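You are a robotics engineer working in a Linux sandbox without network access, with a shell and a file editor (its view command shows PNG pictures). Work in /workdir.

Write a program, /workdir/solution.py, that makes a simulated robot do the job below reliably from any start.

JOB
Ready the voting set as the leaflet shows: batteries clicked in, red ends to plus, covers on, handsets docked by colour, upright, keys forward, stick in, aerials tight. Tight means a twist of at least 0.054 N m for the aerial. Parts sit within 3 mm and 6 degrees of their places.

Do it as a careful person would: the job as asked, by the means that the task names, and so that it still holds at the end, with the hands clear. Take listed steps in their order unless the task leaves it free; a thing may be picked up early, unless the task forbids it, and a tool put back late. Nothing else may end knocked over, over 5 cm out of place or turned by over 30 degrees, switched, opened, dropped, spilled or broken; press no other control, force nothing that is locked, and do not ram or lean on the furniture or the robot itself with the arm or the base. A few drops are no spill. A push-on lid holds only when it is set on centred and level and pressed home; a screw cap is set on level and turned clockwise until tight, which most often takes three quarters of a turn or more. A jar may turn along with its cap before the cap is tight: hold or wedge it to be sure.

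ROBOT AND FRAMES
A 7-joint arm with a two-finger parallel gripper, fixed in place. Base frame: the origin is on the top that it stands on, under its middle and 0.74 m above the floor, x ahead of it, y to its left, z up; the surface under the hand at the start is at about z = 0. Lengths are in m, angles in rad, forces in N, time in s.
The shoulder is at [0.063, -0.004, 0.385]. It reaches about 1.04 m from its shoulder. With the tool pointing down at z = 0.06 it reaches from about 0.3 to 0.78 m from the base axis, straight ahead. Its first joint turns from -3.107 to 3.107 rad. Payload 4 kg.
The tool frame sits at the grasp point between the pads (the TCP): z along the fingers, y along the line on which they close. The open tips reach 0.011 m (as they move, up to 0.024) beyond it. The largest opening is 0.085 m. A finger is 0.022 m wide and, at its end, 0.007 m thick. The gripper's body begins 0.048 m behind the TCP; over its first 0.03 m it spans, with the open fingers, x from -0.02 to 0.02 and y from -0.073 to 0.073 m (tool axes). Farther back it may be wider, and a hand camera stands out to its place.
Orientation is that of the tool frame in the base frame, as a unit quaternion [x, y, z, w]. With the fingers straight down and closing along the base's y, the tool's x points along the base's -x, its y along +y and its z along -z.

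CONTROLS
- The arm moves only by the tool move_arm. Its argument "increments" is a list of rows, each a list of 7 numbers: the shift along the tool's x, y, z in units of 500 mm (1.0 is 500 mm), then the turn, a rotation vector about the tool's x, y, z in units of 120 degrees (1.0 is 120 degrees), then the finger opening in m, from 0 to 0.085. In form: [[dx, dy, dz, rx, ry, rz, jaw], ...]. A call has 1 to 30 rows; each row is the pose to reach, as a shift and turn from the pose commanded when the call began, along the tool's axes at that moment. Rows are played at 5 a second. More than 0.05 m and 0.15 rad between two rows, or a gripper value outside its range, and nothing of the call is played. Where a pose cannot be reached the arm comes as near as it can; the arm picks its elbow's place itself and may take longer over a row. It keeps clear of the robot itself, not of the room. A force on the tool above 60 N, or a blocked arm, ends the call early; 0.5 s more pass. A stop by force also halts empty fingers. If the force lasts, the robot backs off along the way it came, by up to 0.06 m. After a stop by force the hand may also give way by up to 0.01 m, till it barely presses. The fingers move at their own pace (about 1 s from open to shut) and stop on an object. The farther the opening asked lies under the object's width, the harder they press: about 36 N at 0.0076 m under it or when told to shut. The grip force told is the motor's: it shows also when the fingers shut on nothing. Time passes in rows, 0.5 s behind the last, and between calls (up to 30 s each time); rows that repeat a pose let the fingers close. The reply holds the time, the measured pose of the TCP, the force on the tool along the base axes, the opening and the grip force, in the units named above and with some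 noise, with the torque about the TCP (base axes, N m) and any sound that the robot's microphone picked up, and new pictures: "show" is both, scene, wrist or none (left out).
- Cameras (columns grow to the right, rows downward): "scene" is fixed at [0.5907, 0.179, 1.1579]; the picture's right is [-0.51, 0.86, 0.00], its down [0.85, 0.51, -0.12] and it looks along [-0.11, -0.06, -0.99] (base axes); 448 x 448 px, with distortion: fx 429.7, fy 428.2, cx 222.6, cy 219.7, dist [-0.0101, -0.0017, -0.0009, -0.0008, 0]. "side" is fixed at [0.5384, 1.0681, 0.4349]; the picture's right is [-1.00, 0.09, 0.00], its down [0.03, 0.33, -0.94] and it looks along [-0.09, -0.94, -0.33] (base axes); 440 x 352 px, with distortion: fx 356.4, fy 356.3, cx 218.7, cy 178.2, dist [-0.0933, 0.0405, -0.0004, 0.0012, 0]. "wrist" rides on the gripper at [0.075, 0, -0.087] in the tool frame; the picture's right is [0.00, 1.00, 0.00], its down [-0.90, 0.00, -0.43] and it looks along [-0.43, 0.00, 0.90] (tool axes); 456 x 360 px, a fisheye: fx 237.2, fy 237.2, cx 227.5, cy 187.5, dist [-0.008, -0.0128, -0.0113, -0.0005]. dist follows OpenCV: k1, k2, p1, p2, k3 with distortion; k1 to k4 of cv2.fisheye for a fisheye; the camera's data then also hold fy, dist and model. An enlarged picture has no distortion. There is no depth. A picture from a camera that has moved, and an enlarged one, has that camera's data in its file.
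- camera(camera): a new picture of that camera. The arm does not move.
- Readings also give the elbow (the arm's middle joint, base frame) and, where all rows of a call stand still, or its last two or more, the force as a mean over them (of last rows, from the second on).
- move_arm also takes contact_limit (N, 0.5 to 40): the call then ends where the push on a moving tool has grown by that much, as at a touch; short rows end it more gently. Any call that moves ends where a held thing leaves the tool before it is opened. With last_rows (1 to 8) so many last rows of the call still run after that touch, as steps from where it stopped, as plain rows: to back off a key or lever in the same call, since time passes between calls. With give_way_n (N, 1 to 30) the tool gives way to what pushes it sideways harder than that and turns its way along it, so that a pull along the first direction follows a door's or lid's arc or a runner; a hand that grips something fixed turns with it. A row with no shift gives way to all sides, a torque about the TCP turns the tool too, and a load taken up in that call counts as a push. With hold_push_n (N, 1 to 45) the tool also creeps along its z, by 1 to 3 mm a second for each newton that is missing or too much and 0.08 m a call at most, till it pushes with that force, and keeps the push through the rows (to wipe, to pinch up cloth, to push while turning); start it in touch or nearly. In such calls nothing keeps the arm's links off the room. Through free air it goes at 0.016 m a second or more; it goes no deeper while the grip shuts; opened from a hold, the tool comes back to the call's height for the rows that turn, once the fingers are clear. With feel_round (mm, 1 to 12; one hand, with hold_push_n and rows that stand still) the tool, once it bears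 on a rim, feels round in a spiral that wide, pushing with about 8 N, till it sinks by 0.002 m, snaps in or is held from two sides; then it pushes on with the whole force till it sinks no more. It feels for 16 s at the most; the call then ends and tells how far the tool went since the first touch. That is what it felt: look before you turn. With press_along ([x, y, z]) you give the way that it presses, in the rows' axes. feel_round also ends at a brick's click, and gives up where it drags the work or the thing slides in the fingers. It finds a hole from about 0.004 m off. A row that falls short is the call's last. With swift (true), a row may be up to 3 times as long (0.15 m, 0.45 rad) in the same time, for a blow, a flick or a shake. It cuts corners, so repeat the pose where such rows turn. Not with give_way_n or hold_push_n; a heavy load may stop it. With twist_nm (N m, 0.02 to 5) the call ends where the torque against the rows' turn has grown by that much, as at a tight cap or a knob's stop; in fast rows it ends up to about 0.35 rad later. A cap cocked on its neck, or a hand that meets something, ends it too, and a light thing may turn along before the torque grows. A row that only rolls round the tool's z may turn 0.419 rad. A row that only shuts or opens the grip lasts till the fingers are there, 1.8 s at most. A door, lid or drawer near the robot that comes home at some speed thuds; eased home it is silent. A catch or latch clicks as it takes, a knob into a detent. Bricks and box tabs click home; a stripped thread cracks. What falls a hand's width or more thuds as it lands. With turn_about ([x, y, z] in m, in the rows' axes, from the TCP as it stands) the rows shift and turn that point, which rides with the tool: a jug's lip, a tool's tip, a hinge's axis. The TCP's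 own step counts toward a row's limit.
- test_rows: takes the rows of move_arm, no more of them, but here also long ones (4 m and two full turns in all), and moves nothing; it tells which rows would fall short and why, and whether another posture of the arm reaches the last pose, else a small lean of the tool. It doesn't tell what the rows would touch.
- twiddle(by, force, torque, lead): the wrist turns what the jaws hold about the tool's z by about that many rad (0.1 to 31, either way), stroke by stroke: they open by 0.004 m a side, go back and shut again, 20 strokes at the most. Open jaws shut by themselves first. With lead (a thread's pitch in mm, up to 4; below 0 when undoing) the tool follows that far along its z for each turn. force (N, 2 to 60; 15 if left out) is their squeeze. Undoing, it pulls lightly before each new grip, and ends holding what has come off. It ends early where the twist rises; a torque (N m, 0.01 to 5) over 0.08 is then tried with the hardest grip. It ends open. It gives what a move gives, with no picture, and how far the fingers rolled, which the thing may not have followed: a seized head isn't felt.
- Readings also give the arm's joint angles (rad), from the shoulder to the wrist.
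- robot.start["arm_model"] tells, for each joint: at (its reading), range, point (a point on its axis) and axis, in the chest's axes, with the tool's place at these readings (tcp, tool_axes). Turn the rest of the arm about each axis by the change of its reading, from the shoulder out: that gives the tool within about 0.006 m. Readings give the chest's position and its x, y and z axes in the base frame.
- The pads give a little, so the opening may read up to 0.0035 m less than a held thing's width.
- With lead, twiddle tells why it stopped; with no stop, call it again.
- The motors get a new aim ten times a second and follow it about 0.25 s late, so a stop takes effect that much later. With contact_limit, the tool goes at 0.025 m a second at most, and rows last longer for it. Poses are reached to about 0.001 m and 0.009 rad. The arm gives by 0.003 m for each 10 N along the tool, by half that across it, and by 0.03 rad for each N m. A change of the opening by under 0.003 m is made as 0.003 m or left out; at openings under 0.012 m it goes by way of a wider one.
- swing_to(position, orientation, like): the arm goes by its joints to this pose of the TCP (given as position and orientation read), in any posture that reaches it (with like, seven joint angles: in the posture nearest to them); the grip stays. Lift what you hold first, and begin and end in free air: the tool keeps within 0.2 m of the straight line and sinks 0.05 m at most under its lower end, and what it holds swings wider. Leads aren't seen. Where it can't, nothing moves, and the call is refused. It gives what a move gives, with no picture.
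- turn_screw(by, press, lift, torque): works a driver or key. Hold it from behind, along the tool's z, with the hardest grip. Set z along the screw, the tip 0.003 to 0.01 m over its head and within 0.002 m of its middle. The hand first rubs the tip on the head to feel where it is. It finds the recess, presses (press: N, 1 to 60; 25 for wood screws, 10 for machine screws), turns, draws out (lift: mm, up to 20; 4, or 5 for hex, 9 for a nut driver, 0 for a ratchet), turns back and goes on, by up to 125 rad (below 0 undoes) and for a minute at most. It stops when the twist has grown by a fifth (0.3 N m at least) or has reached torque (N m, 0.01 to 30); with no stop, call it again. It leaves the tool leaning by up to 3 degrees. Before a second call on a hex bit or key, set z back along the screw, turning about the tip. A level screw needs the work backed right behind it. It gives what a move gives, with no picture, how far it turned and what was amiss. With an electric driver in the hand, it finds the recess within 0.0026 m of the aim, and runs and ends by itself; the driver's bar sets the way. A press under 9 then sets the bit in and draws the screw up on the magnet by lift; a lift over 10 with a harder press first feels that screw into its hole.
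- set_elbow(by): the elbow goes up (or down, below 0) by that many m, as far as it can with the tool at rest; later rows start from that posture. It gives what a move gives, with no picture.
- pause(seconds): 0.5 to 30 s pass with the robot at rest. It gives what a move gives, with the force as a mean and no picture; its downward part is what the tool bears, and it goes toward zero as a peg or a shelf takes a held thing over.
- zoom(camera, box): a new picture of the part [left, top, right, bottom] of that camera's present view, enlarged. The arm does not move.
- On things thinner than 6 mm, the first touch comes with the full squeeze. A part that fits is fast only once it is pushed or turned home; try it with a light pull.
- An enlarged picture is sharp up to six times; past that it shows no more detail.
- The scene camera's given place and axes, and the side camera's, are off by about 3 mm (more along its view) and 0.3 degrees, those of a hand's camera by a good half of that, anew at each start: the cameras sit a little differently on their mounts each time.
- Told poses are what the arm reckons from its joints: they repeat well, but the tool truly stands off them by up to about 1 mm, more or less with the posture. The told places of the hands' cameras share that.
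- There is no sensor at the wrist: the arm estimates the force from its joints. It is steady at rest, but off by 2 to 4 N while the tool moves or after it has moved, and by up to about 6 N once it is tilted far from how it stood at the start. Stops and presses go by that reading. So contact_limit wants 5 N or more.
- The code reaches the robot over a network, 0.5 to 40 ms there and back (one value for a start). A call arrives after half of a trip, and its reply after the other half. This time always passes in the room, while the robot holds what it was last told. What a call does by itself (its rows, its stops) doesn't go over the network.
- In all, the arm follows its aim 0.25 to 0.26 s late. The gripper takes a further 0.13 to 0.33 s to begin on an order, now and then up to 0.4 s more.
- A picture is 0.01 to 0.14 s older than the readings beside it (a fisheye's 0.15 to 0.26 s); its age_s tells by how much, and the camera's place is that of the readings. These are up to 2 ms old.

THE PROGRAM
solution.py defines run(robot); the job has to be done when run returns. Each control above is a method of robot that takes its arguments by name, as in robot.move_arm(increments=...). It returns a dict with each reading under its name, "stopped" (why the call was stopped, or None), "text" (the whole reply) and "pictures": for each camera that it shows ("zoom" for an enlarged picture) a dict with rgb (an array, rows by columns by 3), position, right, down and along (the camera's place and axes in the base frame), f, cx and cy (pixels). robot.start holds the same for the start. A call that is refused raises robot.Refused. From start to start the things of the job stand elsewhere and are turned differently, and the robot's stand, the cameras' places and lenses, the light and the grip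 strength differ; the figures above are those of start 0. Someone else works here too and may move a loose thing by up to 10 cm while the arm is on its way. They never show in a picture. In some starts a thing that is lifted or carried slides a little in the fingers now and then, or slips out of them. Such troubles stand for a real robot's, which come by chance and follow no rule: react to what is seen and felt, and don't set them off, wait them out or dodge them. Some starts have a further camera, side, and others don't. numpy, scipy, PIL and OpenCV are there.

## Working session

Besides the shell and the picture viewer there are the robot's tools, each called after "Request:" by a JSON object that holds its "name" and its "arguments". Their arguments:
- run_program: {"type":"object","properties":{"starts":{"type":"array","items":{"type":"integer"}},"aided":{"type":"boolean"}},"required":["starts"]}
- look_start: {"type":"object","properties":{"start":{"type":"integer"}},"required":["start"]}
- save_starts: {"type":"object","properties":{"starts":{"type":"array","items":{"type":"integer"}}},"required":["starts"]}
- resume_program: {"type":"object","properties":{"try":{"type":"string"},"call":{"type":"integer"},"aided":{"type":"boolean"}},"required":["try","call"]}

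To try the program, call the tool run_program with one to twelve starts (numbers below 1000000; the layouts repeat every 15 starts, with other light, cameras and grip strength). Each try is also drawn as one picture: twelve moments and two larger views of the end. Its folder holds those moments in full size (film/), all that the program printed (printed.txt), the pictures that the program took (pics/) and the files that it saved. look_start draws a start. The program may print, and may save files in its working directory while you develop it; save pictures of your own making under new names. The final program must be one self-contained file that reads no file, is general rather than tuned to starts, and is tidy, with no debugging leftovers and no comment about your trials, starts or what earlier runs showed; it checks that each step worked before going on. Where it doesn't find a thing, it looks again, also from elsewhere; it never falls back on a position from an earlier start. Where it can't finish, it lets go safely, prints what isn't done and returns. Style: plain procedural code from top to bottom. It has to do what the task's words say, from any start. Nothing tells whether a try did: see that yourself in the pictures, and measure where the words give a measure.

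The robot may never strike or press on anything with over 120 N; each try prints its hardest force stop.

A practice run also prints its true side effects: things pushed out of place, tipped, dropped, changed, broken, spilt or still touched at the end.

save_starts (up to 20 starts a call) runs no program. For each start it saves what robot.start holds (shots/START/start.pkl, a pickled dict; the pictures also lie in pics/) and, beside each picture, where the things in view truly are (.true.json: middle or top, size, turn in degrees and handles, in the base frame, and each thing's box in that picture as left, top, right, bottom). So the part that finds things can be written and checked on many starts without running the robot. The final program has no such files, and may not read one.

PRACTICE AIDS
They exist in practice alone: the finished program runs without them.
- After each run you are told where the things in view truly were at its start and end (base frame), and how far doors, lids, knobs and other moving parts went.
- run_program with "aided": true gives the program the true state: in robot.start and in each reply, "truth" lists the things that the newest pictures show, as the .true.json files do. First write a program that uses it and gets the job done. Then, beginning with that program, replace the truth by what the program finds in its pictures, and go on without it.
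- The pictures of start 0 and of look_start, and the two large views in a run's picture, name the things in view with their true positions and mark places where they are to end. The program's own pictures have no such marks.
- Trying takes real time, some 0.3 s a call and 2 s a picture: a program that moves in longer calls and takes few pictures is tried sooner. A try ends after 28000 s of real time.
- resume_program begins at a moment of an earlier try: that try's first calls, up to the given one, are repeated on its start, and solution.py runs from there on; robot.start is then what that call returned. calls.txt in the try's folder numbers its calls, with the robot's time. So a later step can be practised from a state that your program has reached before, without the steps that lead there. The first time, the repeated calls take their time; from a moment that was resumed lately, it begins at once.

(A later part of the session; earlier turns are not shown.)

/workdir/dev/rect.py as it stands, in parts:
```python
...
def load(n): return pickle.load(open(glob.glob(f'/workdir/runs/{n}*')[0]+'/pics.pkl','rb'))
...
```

```bash
cd /workdir/dev; cat p2_arm.py; cat p3_vision.py
```

```text
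# ---------------------------------------------------------------- the arm's kinematics

def read_arm_model(start):
    model = start["arm_model"]
    chest = pose(np.array(start["chest axes"]).T, start["chest position"])
    bot["at"] = np.array(model["at"])
    bot["limits"] = np.array(model["range"]).T + [[0.12, 0.1, 0.12, 0.3, 0.12, 0.1, 0.25],
                                                  [-0.12, -0.1, -0.12, -0.1, -0.12, -0.1, -0.25]]
    bot["points"] = apply(chest, model["point"])
    bot["axes"] = np.array([unit(chest[:3, :3] @ axis) for axis in model["axis"]])
    axes = Rotation.from_matrix(np.array(model["tool_axes"]).T).as_matrix()
    bot["tcp"] = chest @ pose(axes, model["tcp"])


def forward(q):
    """Tool poses, and points on and directions of the joints' axes, for rows of joint angles."""
    T = np.tile(np.eye(4), (len(q), 1, 1))
    points, axes = [], []
    for j, (point, axis) in enumerate(zip(bot["points"], bot["axes"])):
        points.append(T[:, :3, :3] @ point + T[:, :3, 3])
        axes.append(T[:, :3, :3] @ axis)
        step = np.tile(np.eye(4), (len(q), 1, 1))
        step[:, :3, :3] = Rotation.from_rotvec(np.outer(q[:, j] - bot["at"][j], axis)).as_matrix()
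        step[:, :3, 3] = point - step[:, :3, :3] @ point
        T = T @ step
    return T @ bot["tcp"], np.stack(points, 1), np.stack(axes, 1)


def solve(goals, q, rounds=25):
    """Joint angles near q that reach each of the tool poses, and which of them do."""
    goals, q = np.asarray(goals), np.clip(q, *bot["limits"])
    for _ in range(rounds + 1):
        T, points, axes = forward(q)
        twist = Rotation.from_matrix(goals[:, :3, :3] @ T[:, :3, :3].transpose(0, 2, 1)).as_rotvec()
        miss = np.hstack([goals[:, :3, 3] - T[:, :3, 3], 0.3 * twist])
        if np.abs(miss).max() < 0.0002:
            break
        J = np.concatenate([np.cross(axes, T[:, None, :3, 3] - points), 0.3 * axes], 2)
        free = np.ones(q.shape + (1,))
        for _ in range(2):
            K = J * free
            step = (K @ np.linalg.solve(K.transpose(0, 2, 1) @ K + 1e-4 * np.eye(6), miss[..., None]))[..., 0]
            free[(q <= bot["limits"][0]) & (step < 0) | (q >= bot["limits"][1]) & (step > 0)] = 0
        q = np.clip(q + step / np.maximum(1, np.abs(step).max(1, keepdims=True) / 0.4), *bot["limits"])
    return q, np.abs(miss).max(1) < 0.0008


def strain(q):
    """How awkward a posture is: the elbow swung aside, stretched or folded, a wrist near its end."""
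    over = np.maximum(np.abs(q[:, 4:]) - [1.2, 1.6, 2.3], 0)
    return (0.5 * q[:, 2] ** 2 + np.sum(over ** 2 * [0.5, 4, 2], 1)
            + 6 * np.maximum(0.7 - q[:, 3], 0) ** 2 + 10 * np.maximum(q[:, 3] - 2.2, 0) ** 2)


def postures(goals):
    """The easiest elbow-up posture for each tool pose, and its strain (inf where there is none)."""
    goals = np.asarray(goals)
    wrist = goals[:, :3, 3] - 0.31 * goals[:, :3, 2] - bot["points"][1]
    best, cost = np.zeros((len(goals), 7)), np.full(len(goals), np.inf)
    span = np.linalg.norm(wrist, axis=1)
    for swivel in (0.0, 0.6, -0.6):
        i = np.flatnonzero((span > 0.24) & (span < 0.74) & (cost > 0.3))
        if len(i) == 0:
            break
        q = np.zeros((len(i), 7))
        q[:, 0] = np.arctan2(wrist[i, 1], wrist[i, 0]) + swivel
        q[:, 2] = swivel
        q[:, 3] = np.arccos(np.clip((span[i] ** 2 - 0.2759) / 0.2645, -1, 1))
        q[:, 1] = np.arccos(wrist[i, 2] / span[i]) - np.arcsin(0.3143 * np.sin(q[:, 3]) / span[i])
        q[:, 5] = 0.5
        T = forward(q)[0]
        q[:, 6] = np.arctan2(-np.sum(goals[i, :3, 0] * T[:, :3, 1], 1), np.sum(goals[i, :3, 0] * T[:, :3, 0], 1))
        q, reached = solve(goals[i], q)
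        new = np.where(reached & (np.abs(q[:, 2]) < 1.4), strain(q), np.inf)
        better = new < cost[i]
        best[i[better]], cost[i[better]] = q[better], new[better]
    return best, cost


# ---------------------------------------------------------------- pictures

CAMERA_MOUNT = shift(0.0751, 0, -0.0867) @ turn(Y, -0.4446) @ turn(Z, 90 * DEG)
WOOD = np.array([175.0, 155.0, 125.0])
HUES = {"orange": (23, 18), "green": (135, 56), "blue": (221, 31), "yellow": (51, 15), "red": (0, 15),
        "battery": (25, 44), "tan": (33, 16)}


def camera_pose(pic):
    return pose(np.stack([pic["right"], pic["down"], pic["along"]], 1), pic["position"])


def project(pic, points):
    x, y, z = apply(inverse(pic["pose"]), np.atleast_2d(points)).T
    d = pic.get("dist")
    if d is not None and pic["model"] == "fisheye":
        r = np.hypot(x, y) + 1e-12
        t = np.minimum(np.arctan2(r, z), 1.3)
        k = t * (1 + d[0] * t ** 2 + d[1] * t ** 4 + d[2] * t ** 6 + d[3] * t ** 8) / r
        u, v = x * k, y * k
    else:
        u, v = x / np.maximum(z, 0.005), y / np.maximum(z, 0.005)
        if d is not None:
            rr = np.minimum(u * u + v * v, 1.5)
            k = 1 + d[0] * rr + d[1] * rr ** 2 + d[4] * rr ** 3
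            u, v = (u * k + 2 * d[2] * u * v + d[3] * (rr + 2 * u * u),
                    v * k + 2 * d[3] * u * v + d[2] * (rr + 2 * v * v))
    return np.stack([pic["cx"] + pic["f"] * u, pic["cy"] + pic.get("fy", pic["f"]) * v], 1)


def sample(image, uv):
    uv = uv.astype(np.float32)
    return cv2.remap(image, uv[..., 0], uv[..., 1], cv2.INTER_LINEAR, borderMode=cv2.BORDER_CONSTANT)


def prepared(raw, gain=1.0, mount_error=LEVEL):
    """A picture with its camera's pose corrected and its colour cast taken out."""
    pic = dict(raw)
    pic["pose"] = camera_pose(raw) @ mount_error
    pic["image"] = cv2.GaussianBlur(raw["rgb"].astype(np.float32), (0, 0), 0.7) * np.float32(gain)
    pic["hsv"] = cv2.cvtColor(pic["image"] + 3, cv2.COLOR_RGB2HSV)
    pic["seen"] = np.ones(raw["rgb"].shape[:2], np.float32)
    pic["maps"] = {}
    return pic


def white_balance(rgb):
    """Gains that give the table, the commonest warm colour in view, its usual tone."""
    pixels = rgb.reshape(-1, 3)[::5].astype(float)
    warm = pixels[(pixels[:, 0] > 1.15 * pixels[:, 2]) & (pixels[:, 1] > 1.05 * pixels[:, 2]) & (pixels[:, 0] > 45)]
    return WOOD / np.median(warm, 0) if len(warm) > 100 else np.ones(3)


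def within(values, low, high, soft):
    return np.clip(np.minimum(values - low, high - values) / soft + 0.5, 0, 1)


def likeness(pic, colour):
    """A map that falls off where this colour ends."""
    if colour not in pic["maps"]:
        hue, sat, value = cv2.split(pic["hsv"])
        if colour in HUES:
            middle, reach = HUES[colour]
            m = sat * within((hue - middle + 180) % 360 - 180, -reach, reach, 8) * np.clip(value / 25 - 0.6, 0, 1)
        elif colour == "white":
            m = np.clip(1 - 2 * sat, 0, 1) * np.clip(value / 120, 0, 1)
        else:
            m = np.log(value + 10) * (0.5 if colour == "bright" else -0.5)
        pic["maps"][colour] = m.astype(np.float32)
    return pic["maps"][colour]


def presence(pic, colour):
    """A map from 0 to 1 of where the picture shows this colour."""
    if (colour, "is") not in pic["maps"]:
        hue, sat, value = cv2.split(pic["hsv"])
        if colour == "table":
            m = within(hue, 20, 58, 8) * within(sat, 0.16, 0.42, 0.04) * within(value, 60, 999, 20)
        elif colour == "tan":
            m = within(hue, 22, 42, 4) * within(sat, 0.37, 0.66, 0.08) * within(value, 45, 999, 20)
        elif colour == "white":
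            m = within(sat, -1, 0.16, 0.06) * within(value, 100, 999, 30)
        elif colour == "dark":
            m = within(sat, -1, 0.42, 0.1) * within(value, -99, 100, 30)
        else:
            m = within(likeness(pic, colour), 0.45 if colour in ("green", "blue") else 0.54, 9, 0.16)
        pic["maps"][colour, "is"] = m.astype(np.float32)
    return pic["maps"][colour, "is"]


def draw(pic, shape, grow=0.0):
    """The pixels that a shape (in the base frame) covers, grown by so many pixels."""
    mask = np.zeros(pic["image"].shape[:2], np.uint8)
    for points, r in shape:
        depth = np.linalg.norm(points.mean(0) - pic["pose"][:3, 3])
        hull = cv2.convexHull(np.round(np.clip(project(pic, points), -3000, 3000) * 8).astype(np.int32))
        cv2.fillConvexPoly(mask, hull, 1, shift=3)
        edge = int(round(2 * (grow + r * pic["f"] / depth)))
        if edge > 1:
            cv2.polylines(mask, [hull], True, 1, edge, shift=3)
    return mask


def outline(pic, shape, T):
    """Points on a shape's outline (in its own frame), their outward normals and rounding in pixels."""
    parts = placed(shape, T)
    found = []
    for k, ((own, r), (points, _)) in enumerate(zip(shape, parts)):
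        uv = project(pic, points)
        ring = cv2.convexHull(uv.astype(np.float32), returnPoints=False).ravel()
        a, b = ring, np.roll(ring, -1)
        step = uv[b] - uv[a]
        length = np.linalg.norm(step, axis=1) + 1e-9
        ends = np.cumsum(length)
        s = np.arange(1.0, ends[-1], max(2.0, ends[-1] / 160))
        i = np.searchsorted(ends, s)
        t = 1 - (ends[i] - s) / length[i]
        spots = own[a[i]] + t[:, None] * (own[b[i]] - own[a[i]])
        seen = apply(T, spots)
        at = project(pic, seen)
        normal = step[i, ::-1] * [1, -1] / length[i, None]
        normal *= np.sign(np.sum((at - uv[ring].mean(0)) * normal, 1))[:, None]
        bulge = r * pic["f"] / np.linalg.norm(seen - pic["pose"][:3, 3], axis=1)
        free = np.ones(len(s), bool)
        if len(shape) > 1 and len(s):
            others = draw(pic, parts[:k] + parts[k + 1:]).astype(np.float32)
            free = sample(others, (at + normal * (bulge[:, None] + 2.5))[None])[0] < 0.3
        found.append(np.column_stack([spots, normal, bulge])[free])
    found = np.vstack(found)
    return found[:, :3], found[:, 3:5], found[:, 5]


def find_edges(pic, colour, at, normal, reach):
    """How far along each normal the colour ends, and whether it clearly does."""
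    s = np.arange(-reach - 2.0, reach + 2.01, 0.5)
    line = at[:, None] + s[None, :, None] * normal[:, None]
    side = normal[:, None, ::-1] * [1, -1]
    m, rgb = (sum(sample(image, line + k * side) for k in (-1, 0, 1)) / 3
              for image in (likeness(pic, colour), pic["image"]))
    fall = np.maximum(m[:, :-8] - m[:, 8:], 0)
    contrast = np.linalg.norm(rgb[:, 3:-5] - rgb[:, 5:-3], axis=2)
    rows = np.arange(len(at))
    k = np.argmax(fall * np.sqrt(contrast) * (1 - 0.4 * (s[4:-4] / reach) ** 2), 1)
    near = np.clip(k[:, None] + np.arange(-2, 3), 0, fall.shape[1] - 1)
    k = np.clip(near[rows, np.argmax(contrast[rows[:, None], near], 1)], 1, fall.shape[1] - 2)
    a, b, c = (contrast[rows, k + j] for j in (-1, 0, 1))
    offset = s[4 + k] + 0.5 * np.clip(0.5 * (c - a) / np.maximum(2 * b - a - c, 1e-6), -1, 1)
    return offset, (fall[rows, k] > 0.08) & (b > 3)


def fit(pic, layers, T, slack, axes=LEVEL, reaches=(12, 7, 4, 2.5, 2)):
    """Moves a model until its outline lies on the picture's edges.

    layers lists (shape, colour); slack tells how far the pose may stray along and about the
    given axes. Returns the pose and the share of the visible outline that lies on edges.
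    """
    axes = axes[:3, :3]
    seen = np.pad(pic["seen"][5:-5, 5:-5], 5)
    slack = np.maximum(slack, 1e-7)
    total, share = np.zeros(6), 0.0
    for reach in reaches:
        found, count = [], 0
        for shape, colour in layers:
            spots, normal, bulge = outline(pic, shape, T)
            if len(spots) == 0:
                continue
            at = project(pic, apply(T, spots)) + normal * bulge[:, None]
            visible = sample(seen, at[None])[0] > 0.9
            offset, clear = find_edges(pic, colour, at, normal, reach)
            goal = np.sum(at * normal, 1) + offset - bulge
            found.append(np.column_stack([spots, normal, goal])[visible & clear])
            count += visible.sum()
        found = np.vstack(found) if found else np.zeros((0, 6))
        if len(found) < 12:
            return T, 0.0
        spots, normal, goal = found[:, :3], found[:, 3:5], found[:, 5]
        for scale in (reach / 2, reach / 3, reach / 4, reach / 4):
            points = apply(T, spots)
            at = project(pic, points)
            miss = goal - np.sum(at * normal, 1)
            slope = np.stack([np.sum((project(pic, points + 1e-5 * e) - at) * normal, 1) / 1e-5 for e in np.eye(3)], 1)
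            J = np.hstack([slope @ axes, np.cross(points - T[:3, 3], slope) @ axes]) * slack
            w = 0.5 / (1 + (miss / scale) ** 2) ** 2
            step = np.linalg.solve(J.T @ (J * w[:, None]) + np.eye(6), J.T @ (w * miss) - total / slack) * slack
            total += step
            T = pose(turn(axes @ step[3:])[:3, :3] @ T[:3, :3], T[:3, 3] + axes @ step[:3])
        share = np.sum(np.abs(miss) < 1.2) / max(count, 30)
    return T, share


def hide(pic, shape, grow=3):
    """Marks what a shape (in the base frame) covers as not to be looked at."""
    pic["seen"] = pic["seen"] * (1 - draw(pic, shape, grow))


def level_of(pic, image, points):
    """The mean of a map over the last but one axis of the points, as far as they are seen, and the seen share."""
    uv = project(pic, points.reshape(-1, 3)).reshape(-1, points.shape[-2], 2)
    seen = sample(pic["seen"], uv)
    mean = np.sum(sample(image, uv) * seen, 1) / np.maximum(seen.sum(1), 1)
    return mean.reshape(points.shape[:-2]), seen.mean(1).reshape(points.shape[:-2])


def probes(kind, colour, rest):
    """Where a thing resting at the origin shows which colour, and the rings round it that do not."""
    x, y, z = np.abs(rest[:3, :3]) @ HALF[kind]
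    inside = [(rectangle(x - min(0.003, x / 2), y - min(0.003, y / 2), 2 * z), colour)]
    rings = [rectangle(x + 0.006, y + 0.006, height) for height in (0, 2 * z)]
    if kind == "battery":
        inside = [(grid(range(-21, 12, 4), (-4, 0, 4), (11,)) * MM, "yellow"), (grid((17, 20), (-3, 3), (11,)) * MM, "red")]
    elif kind == "leaflet":
        sheet = shift(0, 0.0785, 0.137) @ turn(X, 59.5 * DEG)
        inside = [(apply(sheet, rectangle(0.204, 0.149, 0, 60)), colour)]
        rings = [apply(sheet, rectangle(0.225, 0.17, 0, 60))]
        rings = [rings[0][rings[0][:, 2] < 0.2]]
    elif kind in ("stick", "aerial") and z > y and z > x:
        inside = [(grid((-2 * MM, 2 * MM), (0,), np.linspace(0.7 * z, 1.9 * z, 8)), colour)]
        rings = [rectangle(x + 0.006, y + 0.006, height, 16) for height in (0.6 * z, 2 * z)]
    return inside, rings


def search(pic, kind, colour, rest, spots, floor):
    """The pose, near one of the spots, in which a resting thing suits the picture best, and how well."""
    inside, rings = probes(kind, colour, rest)
    reach = np.abs(np.vstack([points for points, _ in inside])[:, :2]).max()
    step = search_step(kind)
    yaws = np.linspace(-np.pi, np.pi, int(5 * reach / step) + 8, endpoint=False)
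    spots = np.column_stack([spots, np.full(len(spots), floor)])
    every = np.vstack([points for points, _ in inside])
    x, y, _ = np.abs(rest[:3, :3]) @ HALF[kind]
    core = np.vstack([apply(turn(Z, a), every[np.argsort(np.hypot(every[:, 0], every[:, 1]))[:3]]) for a in range(6)])
    hint = np.concatenate([level_of(pic, presence(pic, colour), part[:, None] + core)[0]
                           for part in np.array_split(spots, len(spots) // 20000 + 1)])
    spots = spots[np.argsort(-hint)[:1500]][:np.sum(hint > 0.15)]
    best, score = None, 0.0
    for _ in range(3 if len(spots) else 0):
        for yaw in yaws:
            levels = [level_of(pic, presence(pic, c), spots[:, None] + apply(turn(Z, yaw), points)) for points, c in inside]
            value = np.mean([level * np.minimum(1, seen / 0.7) for level, seen in levels], 0)
            uv = [project(pic, (spots[:, None] + apply(turn(Z, yaw), ring)).reshape(-1, 3)) for ring in rings]
            value -= np.min([sample(presence(pic, colour) * pic["seen"], u.reshape(len(spots), -1, 2)) for u in uv], 0).mean(1)
            if value.max() > score:
                best, score = (spots[value.argmax()], yaw), value.max()
        if best is None:
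            return None, 0.0
        step /= 2.5
        spots = best[0] + grid(range(-2, 3), range(-2, 3), (0,)) * step
        yaws = best[1] + np.arange(-2, 3) * (yaws[1] - yaws[0]) / 2.5
    return (None, 0.0) if best is None else (resting(kind, rest, *best[0], best[1]), score)


def search_step(kind):
    return max(0.004, 0.25 * np.sort(HALF[kind])[1])


def resting(kind, rest, x, y, floor, yaw):
    return flat(x, y, floor + np.abs(rest[2, :3]) @ HALF[kind], yaw) @ rest
```

```bash
cd /workdir/dev; cat ex_m.py; cat t11.py; cat mont.py
```

```text
import pickle
LOG=[]; PICS={}
def log(*a):
    LOG.append(" ".join(str(x) for x in a)); open("log.txt", "w").write("\n".join(LOG) + "\n")
def show(T): return np.round(np.r_[T[:3,3]*1000,rotvec(T)/DEG],2).tolist()
def say(tag):
    r=bot["reply"]
    log(tag, "t", r["clock"], np.round(np.array(r["position"])*1000,1).tolist(), "F", r["force"], "M", r["torque"], "w", r["width"], r["grip_force"], (r["stopped"] or "")[:60], [l for l in r["text"].split("\n") if l.split(":")[0] not in ("clock","position","orientation","force","torque","width","grip_force","joint angles","elbow","chest position","chest axes","mean force","joints allow a turn about the tool's z of")] or "")
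def dump(): pickle.dump(PICS, open("pics.pkl", "wb"))
def note(reply):
    bot["reply"] = reply
    bot["tool"] = pose(Rotation.from_quat(reply["orientation"]).as_matrix(), reply["position"])
    bot["joints"] = np.array(reply["joint angles"]); bot["width"] = reply["width"]; bot["force"] = np.array(reply["force"])
    return reply
def row(step, jaw):
    return [float(v) for v in np.r_[step[:3, 3] / 0.5, rotvec(step) / (120 * DEG), jaw]]
def go(T, jaw=None, stride=0.035, hold=0, **kw):
    bot["jaw"] = bot["jaw"] if jaw is None else jaw
    while True:
        step = inverse(bot["tool"]) @ T; d, a = gap(np.eye(4), step)
        n = int(max(1, np.ceil(d / stride), np.ceil(a / 0.12)))
        rows = [row(between(np.eye(4), step, k / n), bot["jaw"]) for k in range(1, n + 1)]
        rows += rows[-1:] * hold
        r = note(bot["robot"].move_arm(increments=rows[:30], **kw))
        if r["stopped"] or len(rows) <= 30: return r
def settle(T, n=4):
    go(T, hold=1)
    hist = []
    for k in range(n):
        e = inverse(bot["tool"]) @ T; hist.append(np.round(np.r_[e[:3, 3], rotvec(e)] * 1000, 1).tolist())
        a = np.round(rotvec(e) / (0.5 * DEG) * 0.8) * 0.5 * DEG; d = np.round(e[:3, 3] / MM * 0.9) * MM
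        if not a.any() and not d.any(): break
        note(bot["robot"].move_arm(increments=[row(shift(*d) @ turn(a), bot["jaw"])] * 2))
    log("   settle", hist if n > 4 else hist[-1])
def grip(jaw, n=1, **kw):
    bot["jaw"] = jaw
    return note(bot["robot"].move_arm(increments=[row(np.eye(4), jaw)] * n, **kw))
def swing(T):
    a = np.arctan2(T[1, 3], T[0, 3] - 0.06)
    like = [a, 0.5, 0, 1.6, 0, 1.0, wrapped(yaw_of(T) - a)]
    return note(bot["robot"].swing_to(position=T[:3, 3].tolist(), orientation=Rotation.from_matrix(T[:3, :3]).as_quat().tolist(), like=[float(x) for x in like]))
def zoom(camera, points, margin=6, tag=None):
    view = dict(bot["robot"].start["pictures"][camera])
    view["pose"] = bot["tool"] @ CAMERA_MOUNT if camera == "wrist" else camera_pose(view)
    uv = project(view, points); H, W = view["rgb"].shape[:2]
    lo, hi = uv.min(0) - margin, uv.max(0) + margin; half = max(25, max(hi - lo) / 2); c = (lo + hi) / 2
    b = np.clip(np.r_[c - half, c + half], 0, [W, H, W, H])
    raw = bot["robot"].zoom(camera=camera, box=[int(v) for v in b])["pictures"]["zoom"]
    pic = prepared(raw, bot["gain"], bot["E"] if camera == "wrist" else np.eye(4))
    pic["tool"] = camera_pose(raw) @ inverse(CAMERA_MOUNT); pic["w"] = bot["width"]
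    PICS[tag or str(len(PICS))] = {k: v for k, v in pic.items() if k not in ("image", "hsv", "maps")}
    return pic
def points_of(shape, T): return np.vstack([p for p, r in placed(shape, T)])
def begin(robot):
    if "scene" not in robot.start.get("pictures", {}) or "arm_model" not in robot.start:
        st = dict(robot.pause(seconds=0.5)); st["pictures"] = {}; tr = {}
        for c in ("wrist", "side", "scene"):
            r = robot.camera(camera=c); st["pictures"].update(r["pictures"]); st["truth"] = r.get("truth")
        robot.start = st
    bot["robot"] = robot; note(robot.start); bot["jaw"] = min(0.085, robot.start["width"]); bot["E"] = np.eye(4)
    im = robot.start["pictures"]["wrist"]["rgb"].reshape(-1, 3).astype(float)
    bot["gain"] = WOOD / np.median(im[(im[:, 0] > im[:, 2] * 1.1) & (im.max(1) > 60)], 0)
def calibrate():
    w = bot["width"]; pads = [pad(w, 1), pad(w, -1)]
    pic = zoom("wrist", points_of(pads, bot["tool"]), 12, "cal"); pic["pose"] = CAMERA_MOUNT; c = CAMERA_MOUNT[:3, 3]
    T, sh = fit(pic, [(placed(pads, shift(*-c)), "dark")], shift(*c), [0.003] * 3 + [0.005] * 3, draw(pic, finger_backs(w), 4), reaches=(20, 12, 7, 4, 2.5, 2))
    bot["E"] = inverse(CAMERA_MOUNT) @ inverse(T @ shift(*-c)) @ CAMERA_MOUNT
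    log("cal", bot["E"].tolist(), sh)
def truth(name): return [x for x in bot["robot"].start["truth"] if x["name"] == name]
def tpose(t, z=None): return flat(*t["centre"][:2], t["centre"][2] if z is None else z, t["yaw"] * DEG)
def measure(layers, T, slack, tag, axes=None, held=False):
    pic = zoom("wrist", np.vstack([points_of(s, T) for s, k in layers]), 12, tag)
    hid = draw(pic, placed(fingers(bot["width"]), pic["tool"]), 4)
    T2, sh = fit(pic, layers, T, slack, hid, axes, reaches=(20, 12, 7, 4, 2.5, 2))
    log("  fit", tag, show(inverse(T) @ T2), round(sh, 2))
    return inverse(pic["tool"]) @ T2 if held else T2
ON_TABLE = [0.004, 0.004, 0.001, 0, 0, 0.05]
def up(z=0.12):
    T = bot["tool"].copy(); T[2, 3] = z; go(T)
def facing(T):
    a = np.arctan2(T[1, 3], T[0, 3] - 0.06)
    return yaw_of(T) if np.cos(yaw_of(T) - a) > 0 else yaw_of(T) + np.pi
def down(dist, limit, stride=0.002, **kw):
    return go(moved(bot["tool"], (0, 0, -dist)), stride=stride, contact_limit=limit, **kw)
def run(robot):
    begin(robot)
    try: trial()
    finally: dump()
import pickle,glob,sys,json,os,time
for f in ['p1_geometry.py','p2_arm.py','p3_vision.py']: exec(open('/workdir/dev/'+f).read())
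from mont import mont
def overview(raws):
    eye=np.array(raws[0]['position']); res=0.0015
    view={"position":eye,"right":X,"down":-Y,"along":-Z,"f":eye[2]/res,"cx":(eye[0]+0.2)/res,"cy":(0.75-eye[1])/res}
    xs,ys=np.meshgrid(np.arange(-0.2,1.1,res),np.arange(0.75,-0.75,-res)); P=np.stack([xs,ys,0*xs],-1)
    raw=prepared(raws[0]); uv=project(raw,P.reshape(-1,3)).reshape(*xs.shape,2)
    view["rgb"]=sample(raws[0]["rgb"],uv); pic=prepared(view,white_balance(view["rgb"])); pic["seen"]=(sample(raw["seen"],uv)>0.99).astype(np.float32)
    return pic
if __name__=="__main__":
  ims=[]
  for s in sys.argv[1:]:
    st=pickle.load(open(f'../shots/{s}/start.pkl','rb')); pic=overview([st['pictures']['scene']])
    M=np.stack([presence(pic,'tan')+presence(pic,'white'),0.3*presence(pic,'table')+presence(pic,'white'),presence(pic,'dark')+presence(pic,'white')],-1)
    for c,v in (('orange',(1,.5,0)),('green',(0,1,0)),('blue',(0,1,1)),('yellow',(1,1,0)),('red',(1,0,1))): M=np.maximum(M,presence(pic,c)[...,None]*v)
    ims.append((np.clip(M,0,1)*255).astype(np.uint8)[80:-80])
  mont(ims,'/workdir/a.png',3,600,sys.argv[1:])
import sys,pickle,numpy as np,cv2
def mont(ims,out,cols=3,size=560,labels=None):
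    rows=(len(ims)+cols-1)//cols
    hs=[int(size*im.shape[0]/max(im.shape[:2])) for im in ims]; H=max(hs)
    M=np.zeros((rows*H,cols*size,3),np.uint8)
    for j,im in enumerate(ims):
        k=size/max(im.shape[:2]); im=cv2.resize(np.ascontiguousarray(im),(int(im.shape[1]*k),int(im.shape[0]*k)),interpolation=cv2.INTER_CUBIC)
        if labels: cv2.putText(im,str(labels[j]),(3,14),0,0.5,(255,255,0),1)
        M[(j//cols)*H:(j//cols)*H+im.shape[0],(j%cols)*size:(j%cols)*size+im.shape[1]]=im[:H]
    cv2.imwrite(out,M[...,::-1])
if __name__=="__main__":
    import glob
    d=glob.glob(f'/workdir/runs/{sys.argv[1]}*')[0]
    P=pickle.load(open(d+'/pics.pkl','rb'))
    cols=int(sys.argv[2]); size=int(sys.argv[3]); keys=sys.argv[4:] or list(P)
    print(keys)
    mont([P[k]['rgb'] for k in keys],'/workdir/a.png',cols,size,keys)
```

View /workdir/start0/pics/000_scene.png

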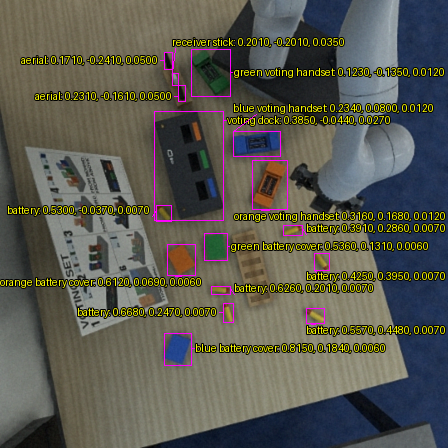

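```bash
cd /workdir; python3 - <<'E'
import json,pickle
t=json.load(open('shots/0/pics/000_scene.true.json'))
for x in t['things']: print(x)
st=pickle.load(open('shots/0/start.pkl','rb'))
print(st.keys()); print({k:v for k,v in st['pictures']['scene'].items() if k!='rgb'})
print(st['arm_model'])
E
cat dev/ex5.py dev/ex7.py dev/ex10.py dev/ex11.py
```

```text
{'name': 'voting dock', 'centre': [0.385, -0.044, 0.027], 'size': [0.27, 0.12, 0.053], 'yaw': -134.0, 'tilt': 0, 'foot_top_z': [0.0, 0.053], 'box': [154, 111, 223, 220]}
{'name': 'blue voting handset', 'centre': [0.234, 0.08, 0.012], 'size': [0.124, 0.05, 0.023], 'yaw': 129.0, 'tilt': 0, 'foot_top_z': [0.0, 0.023], 'box': [233, 131, 280, 156]}
{'name': 'green voting handset', 'centre': [0.123, -0.135, 0.012], 'size': [0.124, 0.05, 0.023], 'yaw': -114.0, 'tilt': 0, 'foot_top_z': [0.0, 0.023], 'box': [191, 49, 230, 96]}
{'name': 'orange voting handset', 'centre': [0.316, 0.168, 0.012], 'size': [0.124, 0.05, 0.023], 'yaw': 9.0, 'tilt': 0, 'foot_top_z': [0.0, 0.023], 'box': [252, 160, 287, 209]}
{'name': 'battery', 'centre': [0.668, 0.247, 0.007], 'size': [0.05, 0.014, 0.014], 'yaw': -132.0, 'tilt': 0, 'foot_top_z': [0.0, 0.014], 'box': [223, 303, 233, 322]}
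{'name': 'battery', 'centre': [0.626, 0.201, 0.007], 'size': [0.05, 0.014, 0.014], 'yaw': 114.0, 'tilt': 0, 'foot_top_z': [0.0, 0.014], 'box': [211, 286, 230, 294]}
{'name': 'blue battery cover', 'centre': [0.815, 0.184, 0.006], 'size': [0.066, 0.05, 0.011], 'yaw': -168.0, 'tilt': 0, 'foot_top_z': [0.0, 0.011], 'box': [164, 333, 191, 365]}
{'name': 'battery', 'centre': [0.557, 0.448, 0.007], 'size': [0.05, 0.014, 0.014], 'yaw': -89.0, 'tilt': 0, 'foot_top_z': [0.0, 0.014], 'box': [306, 308, 324, 323]}
{'name': 'battery', 'centre': [0.425, 0.395, 0.007], 'size': [0.05, 0.014, 0.014], 'yaw': 67.0, 'tilt': 0, 'foot_top_z': [0.0, 0.014], 'box': [314, 253, 329, 270]}
{'name': 'green battery cover', 'centre': [0.536, 0.131, 0.006], 'size': [0.066, 0.05, 0.011], 'yaw': -140.0, 'tilt': 0, 'foot_top_z': [0.0, 0.011], 'box': [204, 233, 227, 260]}
{'name': 'battery', 'centre': [0.53, -0.037, 0.007], 'size': [0.05, 0.014, 0.014], 'yaw': -110.0, 'tilt': 0, 'foot_top_z': [0.0, 0.014], 'box': [156, 205, 171, 221]}
{'name': 'battery', 'centre': [0.391, 0.286, 0.007], 'size': [0.05, 0.014, 0.014], 'yaw': 140.0, 'tilt': 0, 'foot_top_z': [0.0, 0.014], 'box': [283, 225, 302, 235]}
{'name': 'orange battery cover', 'centre': [0.612, 0.069, 0.006], 'size': [0.066, 0.05, 0.011], 'yaw': -119.0, 'tilt': 0, 'foot_top_z': [0.0, 0.011], 'box': [167, 244, 195, 275]}
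{'name': 'aerial', 'centre': [0.231, -0.161, 0.05], 'size': [0.014, 0.014, 0.091], 'yaw': -127.0, 'tilt': 0, 'foot_top_z': [0.004, 0.095], 'box': [178, 85, 185, 101]}
{'name': 'aerial', 'centre': [0.171, -0.241, 0.05], 'size': [0.014, 0.014, 0.091], 'yaw': -127.0, 'tilt': 0, 'foot_top_z': [0.004, 0.095], 'box': [164, 52, 172, 69]}
{'name': 'receiver stick', 'centre': [0.201, -0.201, 0.035], 'size': [0.019, 0.01, 0.046], 'yaw': -127.0, 'tilt': 0, 'foot_top_z': [0.012, 0.058], 'box': [172, 73, 178, 85]}
dict_keys(['stopped', 'text', 'clock', 'position', 'orientation', 'force', 'torque', 'width', 'grip_force', 'joint angles', 'elbow', 'chest position', 'chest axes', 'pictures', 'arm_model'])
{'position': array([0.5907, 0.179 , 1.1579]), 'right': array([-0.512,  0.859,  0.   ]), 'down': array([ 0.8525,  0.5081, -0.123 ]), 'along': array([-0.1056, -0.063 , -0.9924]), 'f': 429.7, 'cx': 222.6, 'cy': 219.7, 'fy': 428.2, 'dist': array([-0.0101, -0.0017, -0.0009, -0.0008,  0.    ]), 'model': 'radial', 'age_s': 0.094}
{'at': [0.64036, 0.35867, -0.15673, 1.86366, 0.06807, 0.92468, 2.31413], 'range': [[-3.05433, 3.05433], [-2.19911, 2.19911], [-3.05433, 3.05433], [0.03491, 2.53073], [-3.05433, 3.05433], [-2.04204, 2.04204], [-3.05433, 3.05433]], 'point': [[0.06, 0.0, -0.1283], [0.0632, -0.0043, 0.0], [0.1262, 0.0347, 0.197], [0.1809, 0.0833, 0.3944], [0.2889, 0.2105, 0.2692], [0.3459, 0.2729, 0.2054], [0.3457, 0.2731, 0.038]], 'axis': [[0.0, 0.0, 1.0], [-0.5975, 0.8019, 0.0], [-0.2814, -0.2097, -0.9364], [-0.7074, 0.7046, 0.0548], [-0.5395, -0.5885, 0.6022], [-0.7369, 0.676, 0.0005], [0.0005, -0.0002, 1.0]], 'slides': [False, False, False, False, False, False, False], 'tcp': [0.3456, 0.2731, -0.1041], 'tool_axes': [[-1.0, -0.001, 0.0005], [-0.001, 1.0, 0.0002], [-0.0005, 0.0002, -1.0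]]}
def tr(name, k=0):
    r = bot["robot"].camera(camera="wrist")
    log("   truth", [(t["centre"], t["yaw"], t["tilt"], t["foot_top_z"]) for t in r["truth"] if t["name"] in (name, "voting dock")])
CLOSED = [box(-62, 62, -25, 25, -11.5, 11.5, 1.8)]
DOCKL = [(DOCK, "dark"), (DOCK_MARKS, "bright"), (DOCK_SLOTS, "dark")]
def trial():
    up(); swing(hand_down([0.35, 0.38, 0.12], 0.8)); grip(0.085, 3); calibrate()
    H = tpose(truth("orange voting handset")[0], 0.0115)
    G = H @ hand_down([0.055, 0, 0.0255 - 0.0115], np.pi, 45 * DEG)
    swing(moved(G @ shift(0, 0, -0.04), (0, 0, 0.08))); say("sw"); log(bot["joints"]); go(G @ shift(0, 0, -0.05), hold=2)
    H = measure([(CLOSED, "orange")], H, ON_TABLE, "H")
    G = H @ hand_down([0.055, 0, 0.0255 - 0.0115], np.pi, 45 * DEG)
    grip(0.065); settle(G, 5); say("at"); grip(0.04); grip(0.04, 2); say("gripped"); held = inverse(bot["tool"]) @ H
    zoom("side", points_of(HANDSET, H), 25, "side0")
    up(0.16); grip(0.04, 2); say("lifted")
    held = measure([(CLOSED, "orange")], bot["tool"] @ held, [0.002, 0.0005, 0.002, 0.01, 0.1, 0.01], "held", bot["tool"] @ held, True)
    U = flat(0.40, 0.50, 0.062, 0.9) @ turn(Y, -90 * DEG)
    goal = U @ inverse(held); log(show(goal), goal[:3, 2])
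    swing(moved(goal, (0, 0, 0.06))); log(bot["joints"]); go(moved(goal, (0, 0, 0.01)), hold=2)
    held = measure([(CLOSED, "orange")], bot["tool"] @ held, [0.002, 0.0005, 0.002, 0.01, 0.1, 0.01], "held2", bot["tool"] @ held, True)
    goal = U @ inverse(held); go(moved(goal, (0, 0, 0.004))); say("above"); down(0.01, 5); say("down")
    zoom("side", points_of(HANDSET, U), 25, "side1")
    grip(0.07); say("open"); tr("orange voting handset"); go(bot["tool"] @ shift(0, 0, -0.06)); grip(0.085); up(0.2)
    G = hand_down([0.40, 0.50, 0.124 - 0.025 + tip_reach(0.05)], 0.9)
    swing(moved(G, (0, 0, 0.07))); go(moved(G, (0, 0, 0.04)), hold=2)
    U = measure([(CLOSED, "orange")], U, ON_TABLE, "U")
    G = U @ turn(Y, 90 * DEG) @ hand_down([0, 0, 0.062 - 0.025 + tip_reach(0.05)], 0)
    grip(0.065); settle(G, 5); grip(0.04); grip(0.04, 2); say("gripped"); held = inverse(bot["tool"]) @ U
    up(0.2); grip(0.04, 2)
    held = measure([(CLOSED, "orange")], bot["tool"] @ held, [0.002, 0.0005, 0.002, 0.01, 0.1, 0.01], "held3", bot["tool"] @ held, True)
    D = tpose(truth("voting dock")[0], DOCK_TOP)
    seat = D @ shift(0.08, -0.0161, 0.062) @ turn(Z, -90 * DEG) @ turn(Y, -90 * DEG)
    goal = seat @ inverse(held)
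    swing(moved(goal, (0, 0, 0.07))); log(bot["joints"]); go(moved(goal, (0, 0, 0.015)), hold=2)
    pic = zoom("wrist", points_of(DOCK, D), 5, "dock")
    hid = draw(pic, placed(fingers(bot["width"]) + placed(CLOSED, held), pic["tool"]), 5)
    D2, sh = fit(pic, DOCKL, D, ON_TABLE, hid); log("dock", show(inverse(D) @ D2), sh); D = D2
    seat = D @ shift(0.08, -0.0161, 0.062) @ turn(Z, -90 * DEG) @ turn(Y, -90 * DEG)
    goal = seat @ inverse(held); settle(moved(goal, (0, 0, 0.003)), 5); say("above")
    zoom("wrist", points_of(CLOSED, seat), 15, "above")
    f0 = bot['force'].copy()
    for k in range(28):
        r = go(moved(bot["tool"], (*np.round((bot["force"] - f0)[:2] / 4) * MM, -0.002))); say(" step")
        if r["stopped"] or r["force"][2] > 25: break
    grip(0.062); say("open"); up(0.2); grip(0.085); grip(0.085, 2)
    zoom("side", points_of(DOCK, D), 25, "side2")
    tr("orange voting handset")
DOCKL = [(DOCK, "dark"), (DOCK_MARKS, "bright"), (DOCK_SLOTS, "dark")]
STICK = [box(-9.5, 9.5, -5, 5, -11, 23, 1.2)]
AERIAL = [rod(2, [(-45.5, 13), (-22, 13), (45, 6)])]
def trial():
    up(0.3); swing(hand_down([0.35, -0.4, 0.2], -0.8)); grip(0.085, 3); calibrate()
    S = tpose(truth("receiver stick")[0]); D = tpose(truth("voting dock")[0], DOCK_TOP)
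    yaw = yaw_of(S) + np.pi / 2
    for k, (dy, pitch) in enumerate([(0, -25), (0.9, -20), (0, 0)]):
        go(hand_down(S[:3, 3] + [0, 0, 0.02], yaw + dy, pitch * DEG) @ shift(0, 0, -0.12), hold=2)
        zoom("wrist", points_of([box(-70, 70, -20, 20, -35, 62)], S), 5, f"holder{k}")
    S = measure([(STICK, "white")], S, ON_TABLE, "S")
    G = hand_down(S[:3, 3] + [0, 0, 0.023 - 0.018 + tip_reach(0.019)], yaw_of(S) + np.pi / 2)
    grip(0.03, 2); go(moved(G, (0, 0, 0.03))); settle(G, 5); say("at"); grip(0.01); grip(0.01, 2); say("gripped"); held = inverse(bot["tool"]) @ S
    for k in range(5): go(moved(bot["tool"], (0, 0, 0.004))); say(" lift")
    up(0.17); grip(0.01, 2); say("lifted")
    held = measure([(STICK, "white")], bot["tool"] @ held, [0.0005, 0.002, 0.002, 0.1, 0.01, 0.01], "held", bot["tool"] @ held, True)
    zoom("side", points_of(STICK, bot["tool"] @ held), 20, "sside")
    seat = D @ shift(0.04, 0.04, 0.023)
    goal = seat @ inverse(held)
    if goal[:3, 0] @ D[:3, 1] < 0: goal = seat @ turn(Z, np.pi) @ inverse(held)
    flip = inverse(seat) @ goal @ held
    swing(moved(goal, (0, 0, 0.09))); log(bot["joints"]); go(moved(goal, (0, 0, 0.03)), hold=2)
    pic = zoom("wrist", points_of([box(-20, 125, -55, 55, 0, 0)], D), 5, "dock")
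    hid = draw(pic, placed(fingers(bot["width"]) + placed(STICK, held), pic["tool"]), 5)
    D2, sh = fit(pic, DOCKL, D, ON_TABLE, hid); log("dock", show(inverse(D) @ D2), sh); D = D2
    goal = D @ shift(0.04, 0.04, 0.023) @ flip @ inverse(held); settle(moved(goal, (0, 0, 0.003)), 5); say("above")
    zoom("wrist", apply(D, [[0.04, 0.04, 0], [0.04, 0.04, 0.04]]), 15, "above")
    for k in range(24):
        r = go(moved(bot["tool"], (0, 0, -0.001))); say(" step")
        if r["stopped"] or r["force"][2] > 30: break
    zoom("wrist", apply(D, [[0.04, 0.04, 0], [0.04, 0.04, 0.04]]), 15, "in")
    grip(0.03); say("open"); up(0.12); grip(0.03, 2)
    zoom("wrist", apply(D, [[0.04, 0.04, 0], [0.04, 0.04, 0.04]]), 15, "in2"); up(0.2)
    A = tpose(truth("aerial")[0])
    G = hand_down(A[:3, 3] + [0, 0, 0.0455 - 0.028 + tip_reach(0.01)], yaw)
    swing(moved(G, (0, 0, 0.08))); go(moved(G, (0, 0, 0.04)), hold=2)
    A = measure([(AERIAL, "dark")], A, [0.002, 0.002, 0.001, 0.02, 0.02, 0], "A")
    G = hand_down(A[:3, 3] + [0, 0, 0.0455 - 0.028 + tip_reach(0.01)], yaw)
    settle(G, 5); say("at"); grip(0.0); grip(0.0, 2); say("gripped"); held = inverse(bot["tool"]) @ A
    for k in range(5): go(moved(bot["tool"], (0, 0, 0.004))); say(" lift")
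    up(0.2); grip(0.0, 2); say("lifted")
    held = measure([(AERIAL, "dark")], bot["tool"] @ held, [0.002, 0.002, 0.001, 0.05, 0.05, 0], "aheld", bot["tool"], True); log(show(held))
    zoom("side", points_of(AERIAL, bot["tool"] @ held), 20, "aside")
    foot = apply(held, [0, 0, -0.0455]); log("foot", foot)
    goal = hand_down(apply(D, [0.115, 0.042, 0.009]), yaw_of(D) + np.pi / 2) @ shift(*-foot)
    swing(moved(goal, (0, 0, 0.06))); log(bot["joints"]); go(moved(goal, (0, 0, 0.02)), hold=2)
    pic = zoom("wrist", points_of([box(20, 135, -55, 55, 0, 0)], D), 5, "dock2")
    hid = draw(pic, placed(fingers(bot["width"]) + placed(AERIAL, held), pic["tool"]), 5)
    D2, sh = fit(pic, DOCKL, D, ON_TABLE, hid); log("dock", show(inverse(D) @ D2), sh); D = D2
    goal = hand_down(apply(D, [0.115, 0.042, 0.009]), yaw_of(D) + np.pi / 2) @ shift(*-foot)
    settle(moved(goal, (0, 0, 0.003)), 5); say("above")
    P = apply(D, [[0.115, 0.042, 0], [0.115, 0.042, 0.03]])
    zoom("wrist", P, 10, "aabove")
    for k in range(14):
        r = go(moved(bot["tool"], (0, 0, -0.001))); say(" step")
        if r["stopped"] or r["force"][2] > 6: break
    zoom("wrist", P, 10, "adown")
    for k in range(4):
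        r = note(bot["robot"].twiddle(by=6.3, force=20, torque=0.075, lead=1.0)); say("twiddle"); log(r["text"][-400:])
        bot["jaw"] = r["width"]
        zoom("wrist", P, 10, f"tw{k}")
        if r["stopped"]: break
    up(0.2)
DOCKL = [(DOCK, "dark"), (DOCK_MARKS, "bright"), (DOCK_SLOTS, "dark")]
STICK = [box(-9.45, 9.45, -4.75, 4.75, -11.7, 23, 1.0)]
def tr(name, k=0):
    r = bot["robot"].camera(camera="wrist")
    log("   truth", [(t["centre"], t["yaw"], t["tilt"], t["foot_top_z"]) for t in r["truth"] if t["name"] in (name, "voting dock")])
def trial():
    up(0.2)
    S = tpose(truth("receiver stick")[0]); D = tpose(truth("voting dock")[0], DOCK_TOP)
    swing(hand_down([0.4, -0.35, 0.2], yaw_of(S) + np.pi / 2)); grip(0.085, 3); calibrate()
    G = hand_down(S[:3, 3] + [0, 0, 0.023 - 0.022 + tip_reach(0.019)], yaw_of(S) + np.pi / 2)
    go(moved(G, (0, 0, 0.09))); grip(0.03, 2); go(moved(G, (0, 0, 0.04)), hold=2)
    S = measure([(STICK, "white")], S, [0.004, 0.004, 0.0003, 0, 0, 0.05], "S")
    G = hand_down(S[:3, 3] + [0, 0, 0.023 - 0.022 + tip_reach(0.019)], yaw_of(S) + np.pi / 2)
    settle(G, 5); grip(0.01); grip(0.01, 2); say("gripped"); held = inverse(bot["tool"]) @ S; held[1, 3] = 0
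    measure([(STICK, "white")], bot["tool"] @ held, [0.0005, 0.002, 0.0005, 0.01, 0.01, 0.01], "held0", bot["tool"] @ held, True)
    up(0.17); grip(0.01, 2)
    measure([(STICK, "white")], bot["tool"] @ held, [0.0005, 0.002, 0.0005, 0.01, 0.01, 0.01], "held", bot["tool"] @ held, True)
    for flip in (turn(Z, 0), turn(Z, np.pi)):
        goal = D @ shift(0.04, 0.04, 0.023) @ flip @ inverse(held)
        swing(moved(goal, (0, 0, 0.09))); log(bot["joints"]); go(moved(goal, (0, 0, 0.03)), hold=2)
        pic = zoom("wrist", points_of([box(-20, 125, -55, 55, 0, 0)], D), 5, "dock")
        hid = draw(pic, placed(fingers(bot["width"]) + placed(STICK, held), pic["tool"]), 5)
        D2, sh = fit(pic, DOCKL, D, [0.004, 0.004, 0.0005, 0, 0, 0.05], hid); log("dock", show(inverse(D) @ D2), sh); D = D2
        goal = D @ shift(0.04, 0.04, 0.023) @ flip @ inverse(held); settle(moved(goal, (0, 0, 0.002)), 5); say("above"); log(show(goal))
        zoom("wrist", apply(D, [[0.04, 0.04, 0], [0.04, 0.04, 0.03]]), 15)
        f0 = bot["force"].copy(); paid = np.zeros(2)
        for k in range(26):
            f = bot["force"] - f0; side = np.round(f[:2] / 4) * MM
            r = go(moved(bot["tool"], (*side, -0.001))); say(" step")
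            if r["stopped"] or r["force"][2] > 26: break
        tr("receiver stick")
        if bot["tool"][2, 3] < goal[2, 3] - 0.009: break
        for k in range(4): go(moved(bot["tool"], (0, 0, 0.005))); say(" pull")
        up(0.17); grip(0.01, 2)
        measure([(STICK, "white")], bot["tool"] @ held, [0.0005, 0.002, 0.002, 0.05, 0.01, 0.01], "held2", bot["tool"] @ held, True)
    grip(0.03); say("open"); up(0.12); grip(0.03, 2); tr("receiver stick")
    zoom("wrist", apply(D, [[0.04, 0.04, 0], [0.04, 0.04, 0.04]]), 15, "in2"); up(0.2)
def tr(name, k=0):
    r = bot["robot"].camera(camera="wrist")
    log("   truth", [(t["centre"], t["yaw"], t["tilt"], t["foot_top_z"]) for t in r["truth"] if t["name"] in (name, "voting dock")])
def trial():
    bot["jaw"] = 0.04; say("start"); T0 = bot["tool"].copy()
    for off in [(0, 0), (0.001, 0), (-0.002, 0.001), (0.0, -0.002)]:
        settle(T0 @ shift(*off)); say("above")
        r = note(bot["robot"].move_arm(increments=[row(np.eye(4), 0.04)] * 5, hold_push_n=10, feel_round=3)); say("feel"); log(r["text"].split("chest axes")[1][60:]); log(show(inverse(T0) @ bot["tool"]))
        tr("orange voting handset")
        if off[1] < 0: break
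        go(moved(bot["tool"], (0, 0, T0[2, 3] - bot["tool"][2, 3] + 0.002)), stride=0.008); say("out")
    f0 = bot["force"].copy()
    for k in range(10):
        r = go(moved(bot["tool"], (*np.round((bot["force"] - f0)[:2] / 4) * MM, -0.002))); say(" step")
        if r["stopped"] or r["force"][2] > 25: break
    grip(0.062); say("open"); up(0.2); grip(0.085); grip(0.085, 2); tr("orange voting handset")
```

```bash
cd /workdir; ls; ls runs; ls *.png 2>/dev/null; ls runs/001*; cat dev/t10.py dev/t9.py
```

```text
a.png
b.png
dev
m0.png
m12.png
m6.png
pics
runs
shots
solution.py
start0
002_start2
004_start8
005_start2
005_start8
005_start9
006_start8
007_start8
008_start8
009_start8
010_start8
011_start8
012_start8
013_start8
014_start8
015_start8
016_start8
017_start8
a.png
b.png
m0.png
m12.png
m6.png
from vt import *
from scipy.optimize import least_squares
st=pickle.load(open(f'../shots/8/start.pkl','rb'))
sc,sd,wr=[prepared(st['pictures'][c],np.ones(3),np.eye(4)) for c in ('scene','side','wrist')]
lf=prepared(load('014')['leaf'],np.ones(3),np.eye(4))
def C(v):
    return apply(flat(v[0],v[1],0,v[2]),[[-v[3],0,v[6]],[v[3],0,v[6]],[-v[3],v[4],v[5]],[v[3],v[4],v[5]]])
def F(v):
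    c=C(v); k=800/448; j=800/440; w=800/456
    return np.concatenate([(project(sc,c[:2])-(np.array([[299,207],[599,224]])/k-.5)).ravel(),(project(sd,c)-(np.array([[230,392],[341,306],[122,208],[266,168]])/j-.5)).ravel(),
      (project(lf,c[:2])-(np.array([[194,225],[653,187]])/w-.5)).ravel(),(project(wr,c[[1,3]])-(np.array([[383,206],[226,518]])/w-.5)).ravel()[:2]])
r=least_squares(F,[0.6,-0.1,-2.4,0.19,0.15,0.266,0.0]); print(np.round(r.x,4),r.x[2]/DEG,np.round(r.fun,1))
v=r.x; L=flat(v[0],v[1],0,v[2])
def ground(pic,u):
    r=least_squares(lambda p:project(pic,[p[0],p[1],0])[0]-u,[0.7,-0.1]); return apply(inverse(L),[*r.x,0])
print('foot',ground(sd,np.array([131,372])/(800/440)),ground(wr,np.array([287,331])/(800/456)))
print('table back',ground(wr,np.array([47,145])/(800/456)),ground(wr,np.array([270,368])/(800/456)))
from vt import *
import rect
P=load('006'); Q=load('005_start9'); R=load('016')
ims=[P['H0']['rgb'],P['pressed1']['rgb'],Q['hs0']['rgb'],Q['hs1']['rgb']]
p=dict(P['H0']); 
from ex_base import project as pj
H=flat(0.452,0.229,0.0115,-25*DEG); pic=prepared(p,gain_of('006'),np.eye(4)); pic['pose']=p['pose']
H,sh=fit(pic,[(HANDSET,'orange')],H,[0.004,0.004,0.0005,0,0,0.05],reaches=(20,12,7,4,2.5,2))
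def rf(pic,T,z,xr,yr,res=0.1,grid=5):
    xs=np.arange(*xr,res); ys=np.arange(yr[1],yr[0],-res); XX,YY=np.meshgrid(xs,ys)
    uv=project(pic,apply(T,np.stack([XX,YY,0*XX+z],-1).reshape(-1,3)*MM)).reshape(*XX.shape,2); im=np.clip(sample(pic['image'],uv),0,255).astype(np.uint8)
    for g in range(int(np.ceil(xr[0]/grid))*grid,xr[1],grid): im[::6,int((g-xr[0])/res)]=(0,255,255); cv2.putText(im,str(g),(int((g-xr[0])/res)-8,im.shape[0]-4),0,0.4,(255,255,0),1)
    for g in range(int(np.ceil(yr[0]/grid))*grid+grid,yr[1],grid): im[int((yr[1]-g)/res),::6]=(0,255,255); cv2.putText(im,str(g),(2,int((yr[1]-g)/res)+4),0,0.4,(255,255,0),1)
    return im
top=save(ims,None,1)
q=R['U']; pu=prepared(q,gain_of('006'),np.eye(4)); pu['pose']=q['pose']
U=flat(0.40,0.50,0.062,0.9)@turn(Y,-90*DEG); U,sh=fit(pu,[([box(-62,62,-25,25,-11.5,11.5,1.8)],'orange')],U,[0.004,0.004,0.0005,0,0,0.05],reaches=(20,12,7,4,2.5,2))
bot_=save([rf(pic,H,-8.5,(-40,45),(-25,25)),rf(pu,U,-11.5,(-65,65),(-30,30),0.14,10)],None,1)
save([top,bot_])ls: cannot access 'runs/001*': No such file or directory
```

```bash
cd /workdir; python3 - <<'E'
import pickle,cv2,glob
P=pickle.load(open(glob.glob('runs/014*')[0]+'/pics.pkl','rb'))
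print(list(P))
im=P['leaf']['rgb']; print(im.shape)
import os
if os.path.exists('a.png'): os.remove('a.png')
cv2.imwrite('a.png',cv2.resize(im,None,fx=2.2,fy=2.2,interpolation=cv2.INTER_CUBIC)[...,::-1])
E
ls runs/014*/ runs/014*/pics runs/002*/pics
```

```text
['cal', 'stick0', 'stick1', 'port0', 'port1', 'leaf', 'leaf0', 'leaf1', 'leaf2', 'leaf3']
(360, 456, 3)
runs/002_start2/pics:
000_scene.json
000_scene.png
000_side.json
000_side.png
000_wrist.json
000_wrist.png
001_zoom.json
001_zoom.png
002_zoom.json
002_zoom.png
003_zoom.json
003_zoom.png
004_zoom.json
004_zoom.png
005_zoom.json
005_zoom.png
006_zoom.json
006_zoom.png
007_zoom.json
007_zoom.png
008_zoom.json
008_zoom.png
009_zoom.json
009_zoom.png

runs/014_start8/:
calls.txt
film
film.png
log.txt
pics
pics.pkl
printed.txt
solution.py

runs/014_start8/pics:
000_scene.json
000_scene.png
000_side.json
000_side.png
000_wrist.json
000_wrist.png
005_zoom.json
005_zoom.png
008_zoom.json
008_zoom.png
014_zoom.json
014_zoom.png
019_zoom.json
019_zoom.png
024_zoom.json
024_zoom.png
029_wrist.json
029_wrist.png
030_zoom.json
030_zoom.png
031_zoom.json
031_zoom.png
032_zoom.json
032_zoom.png
033_zoom.json
033_zoom.png
```

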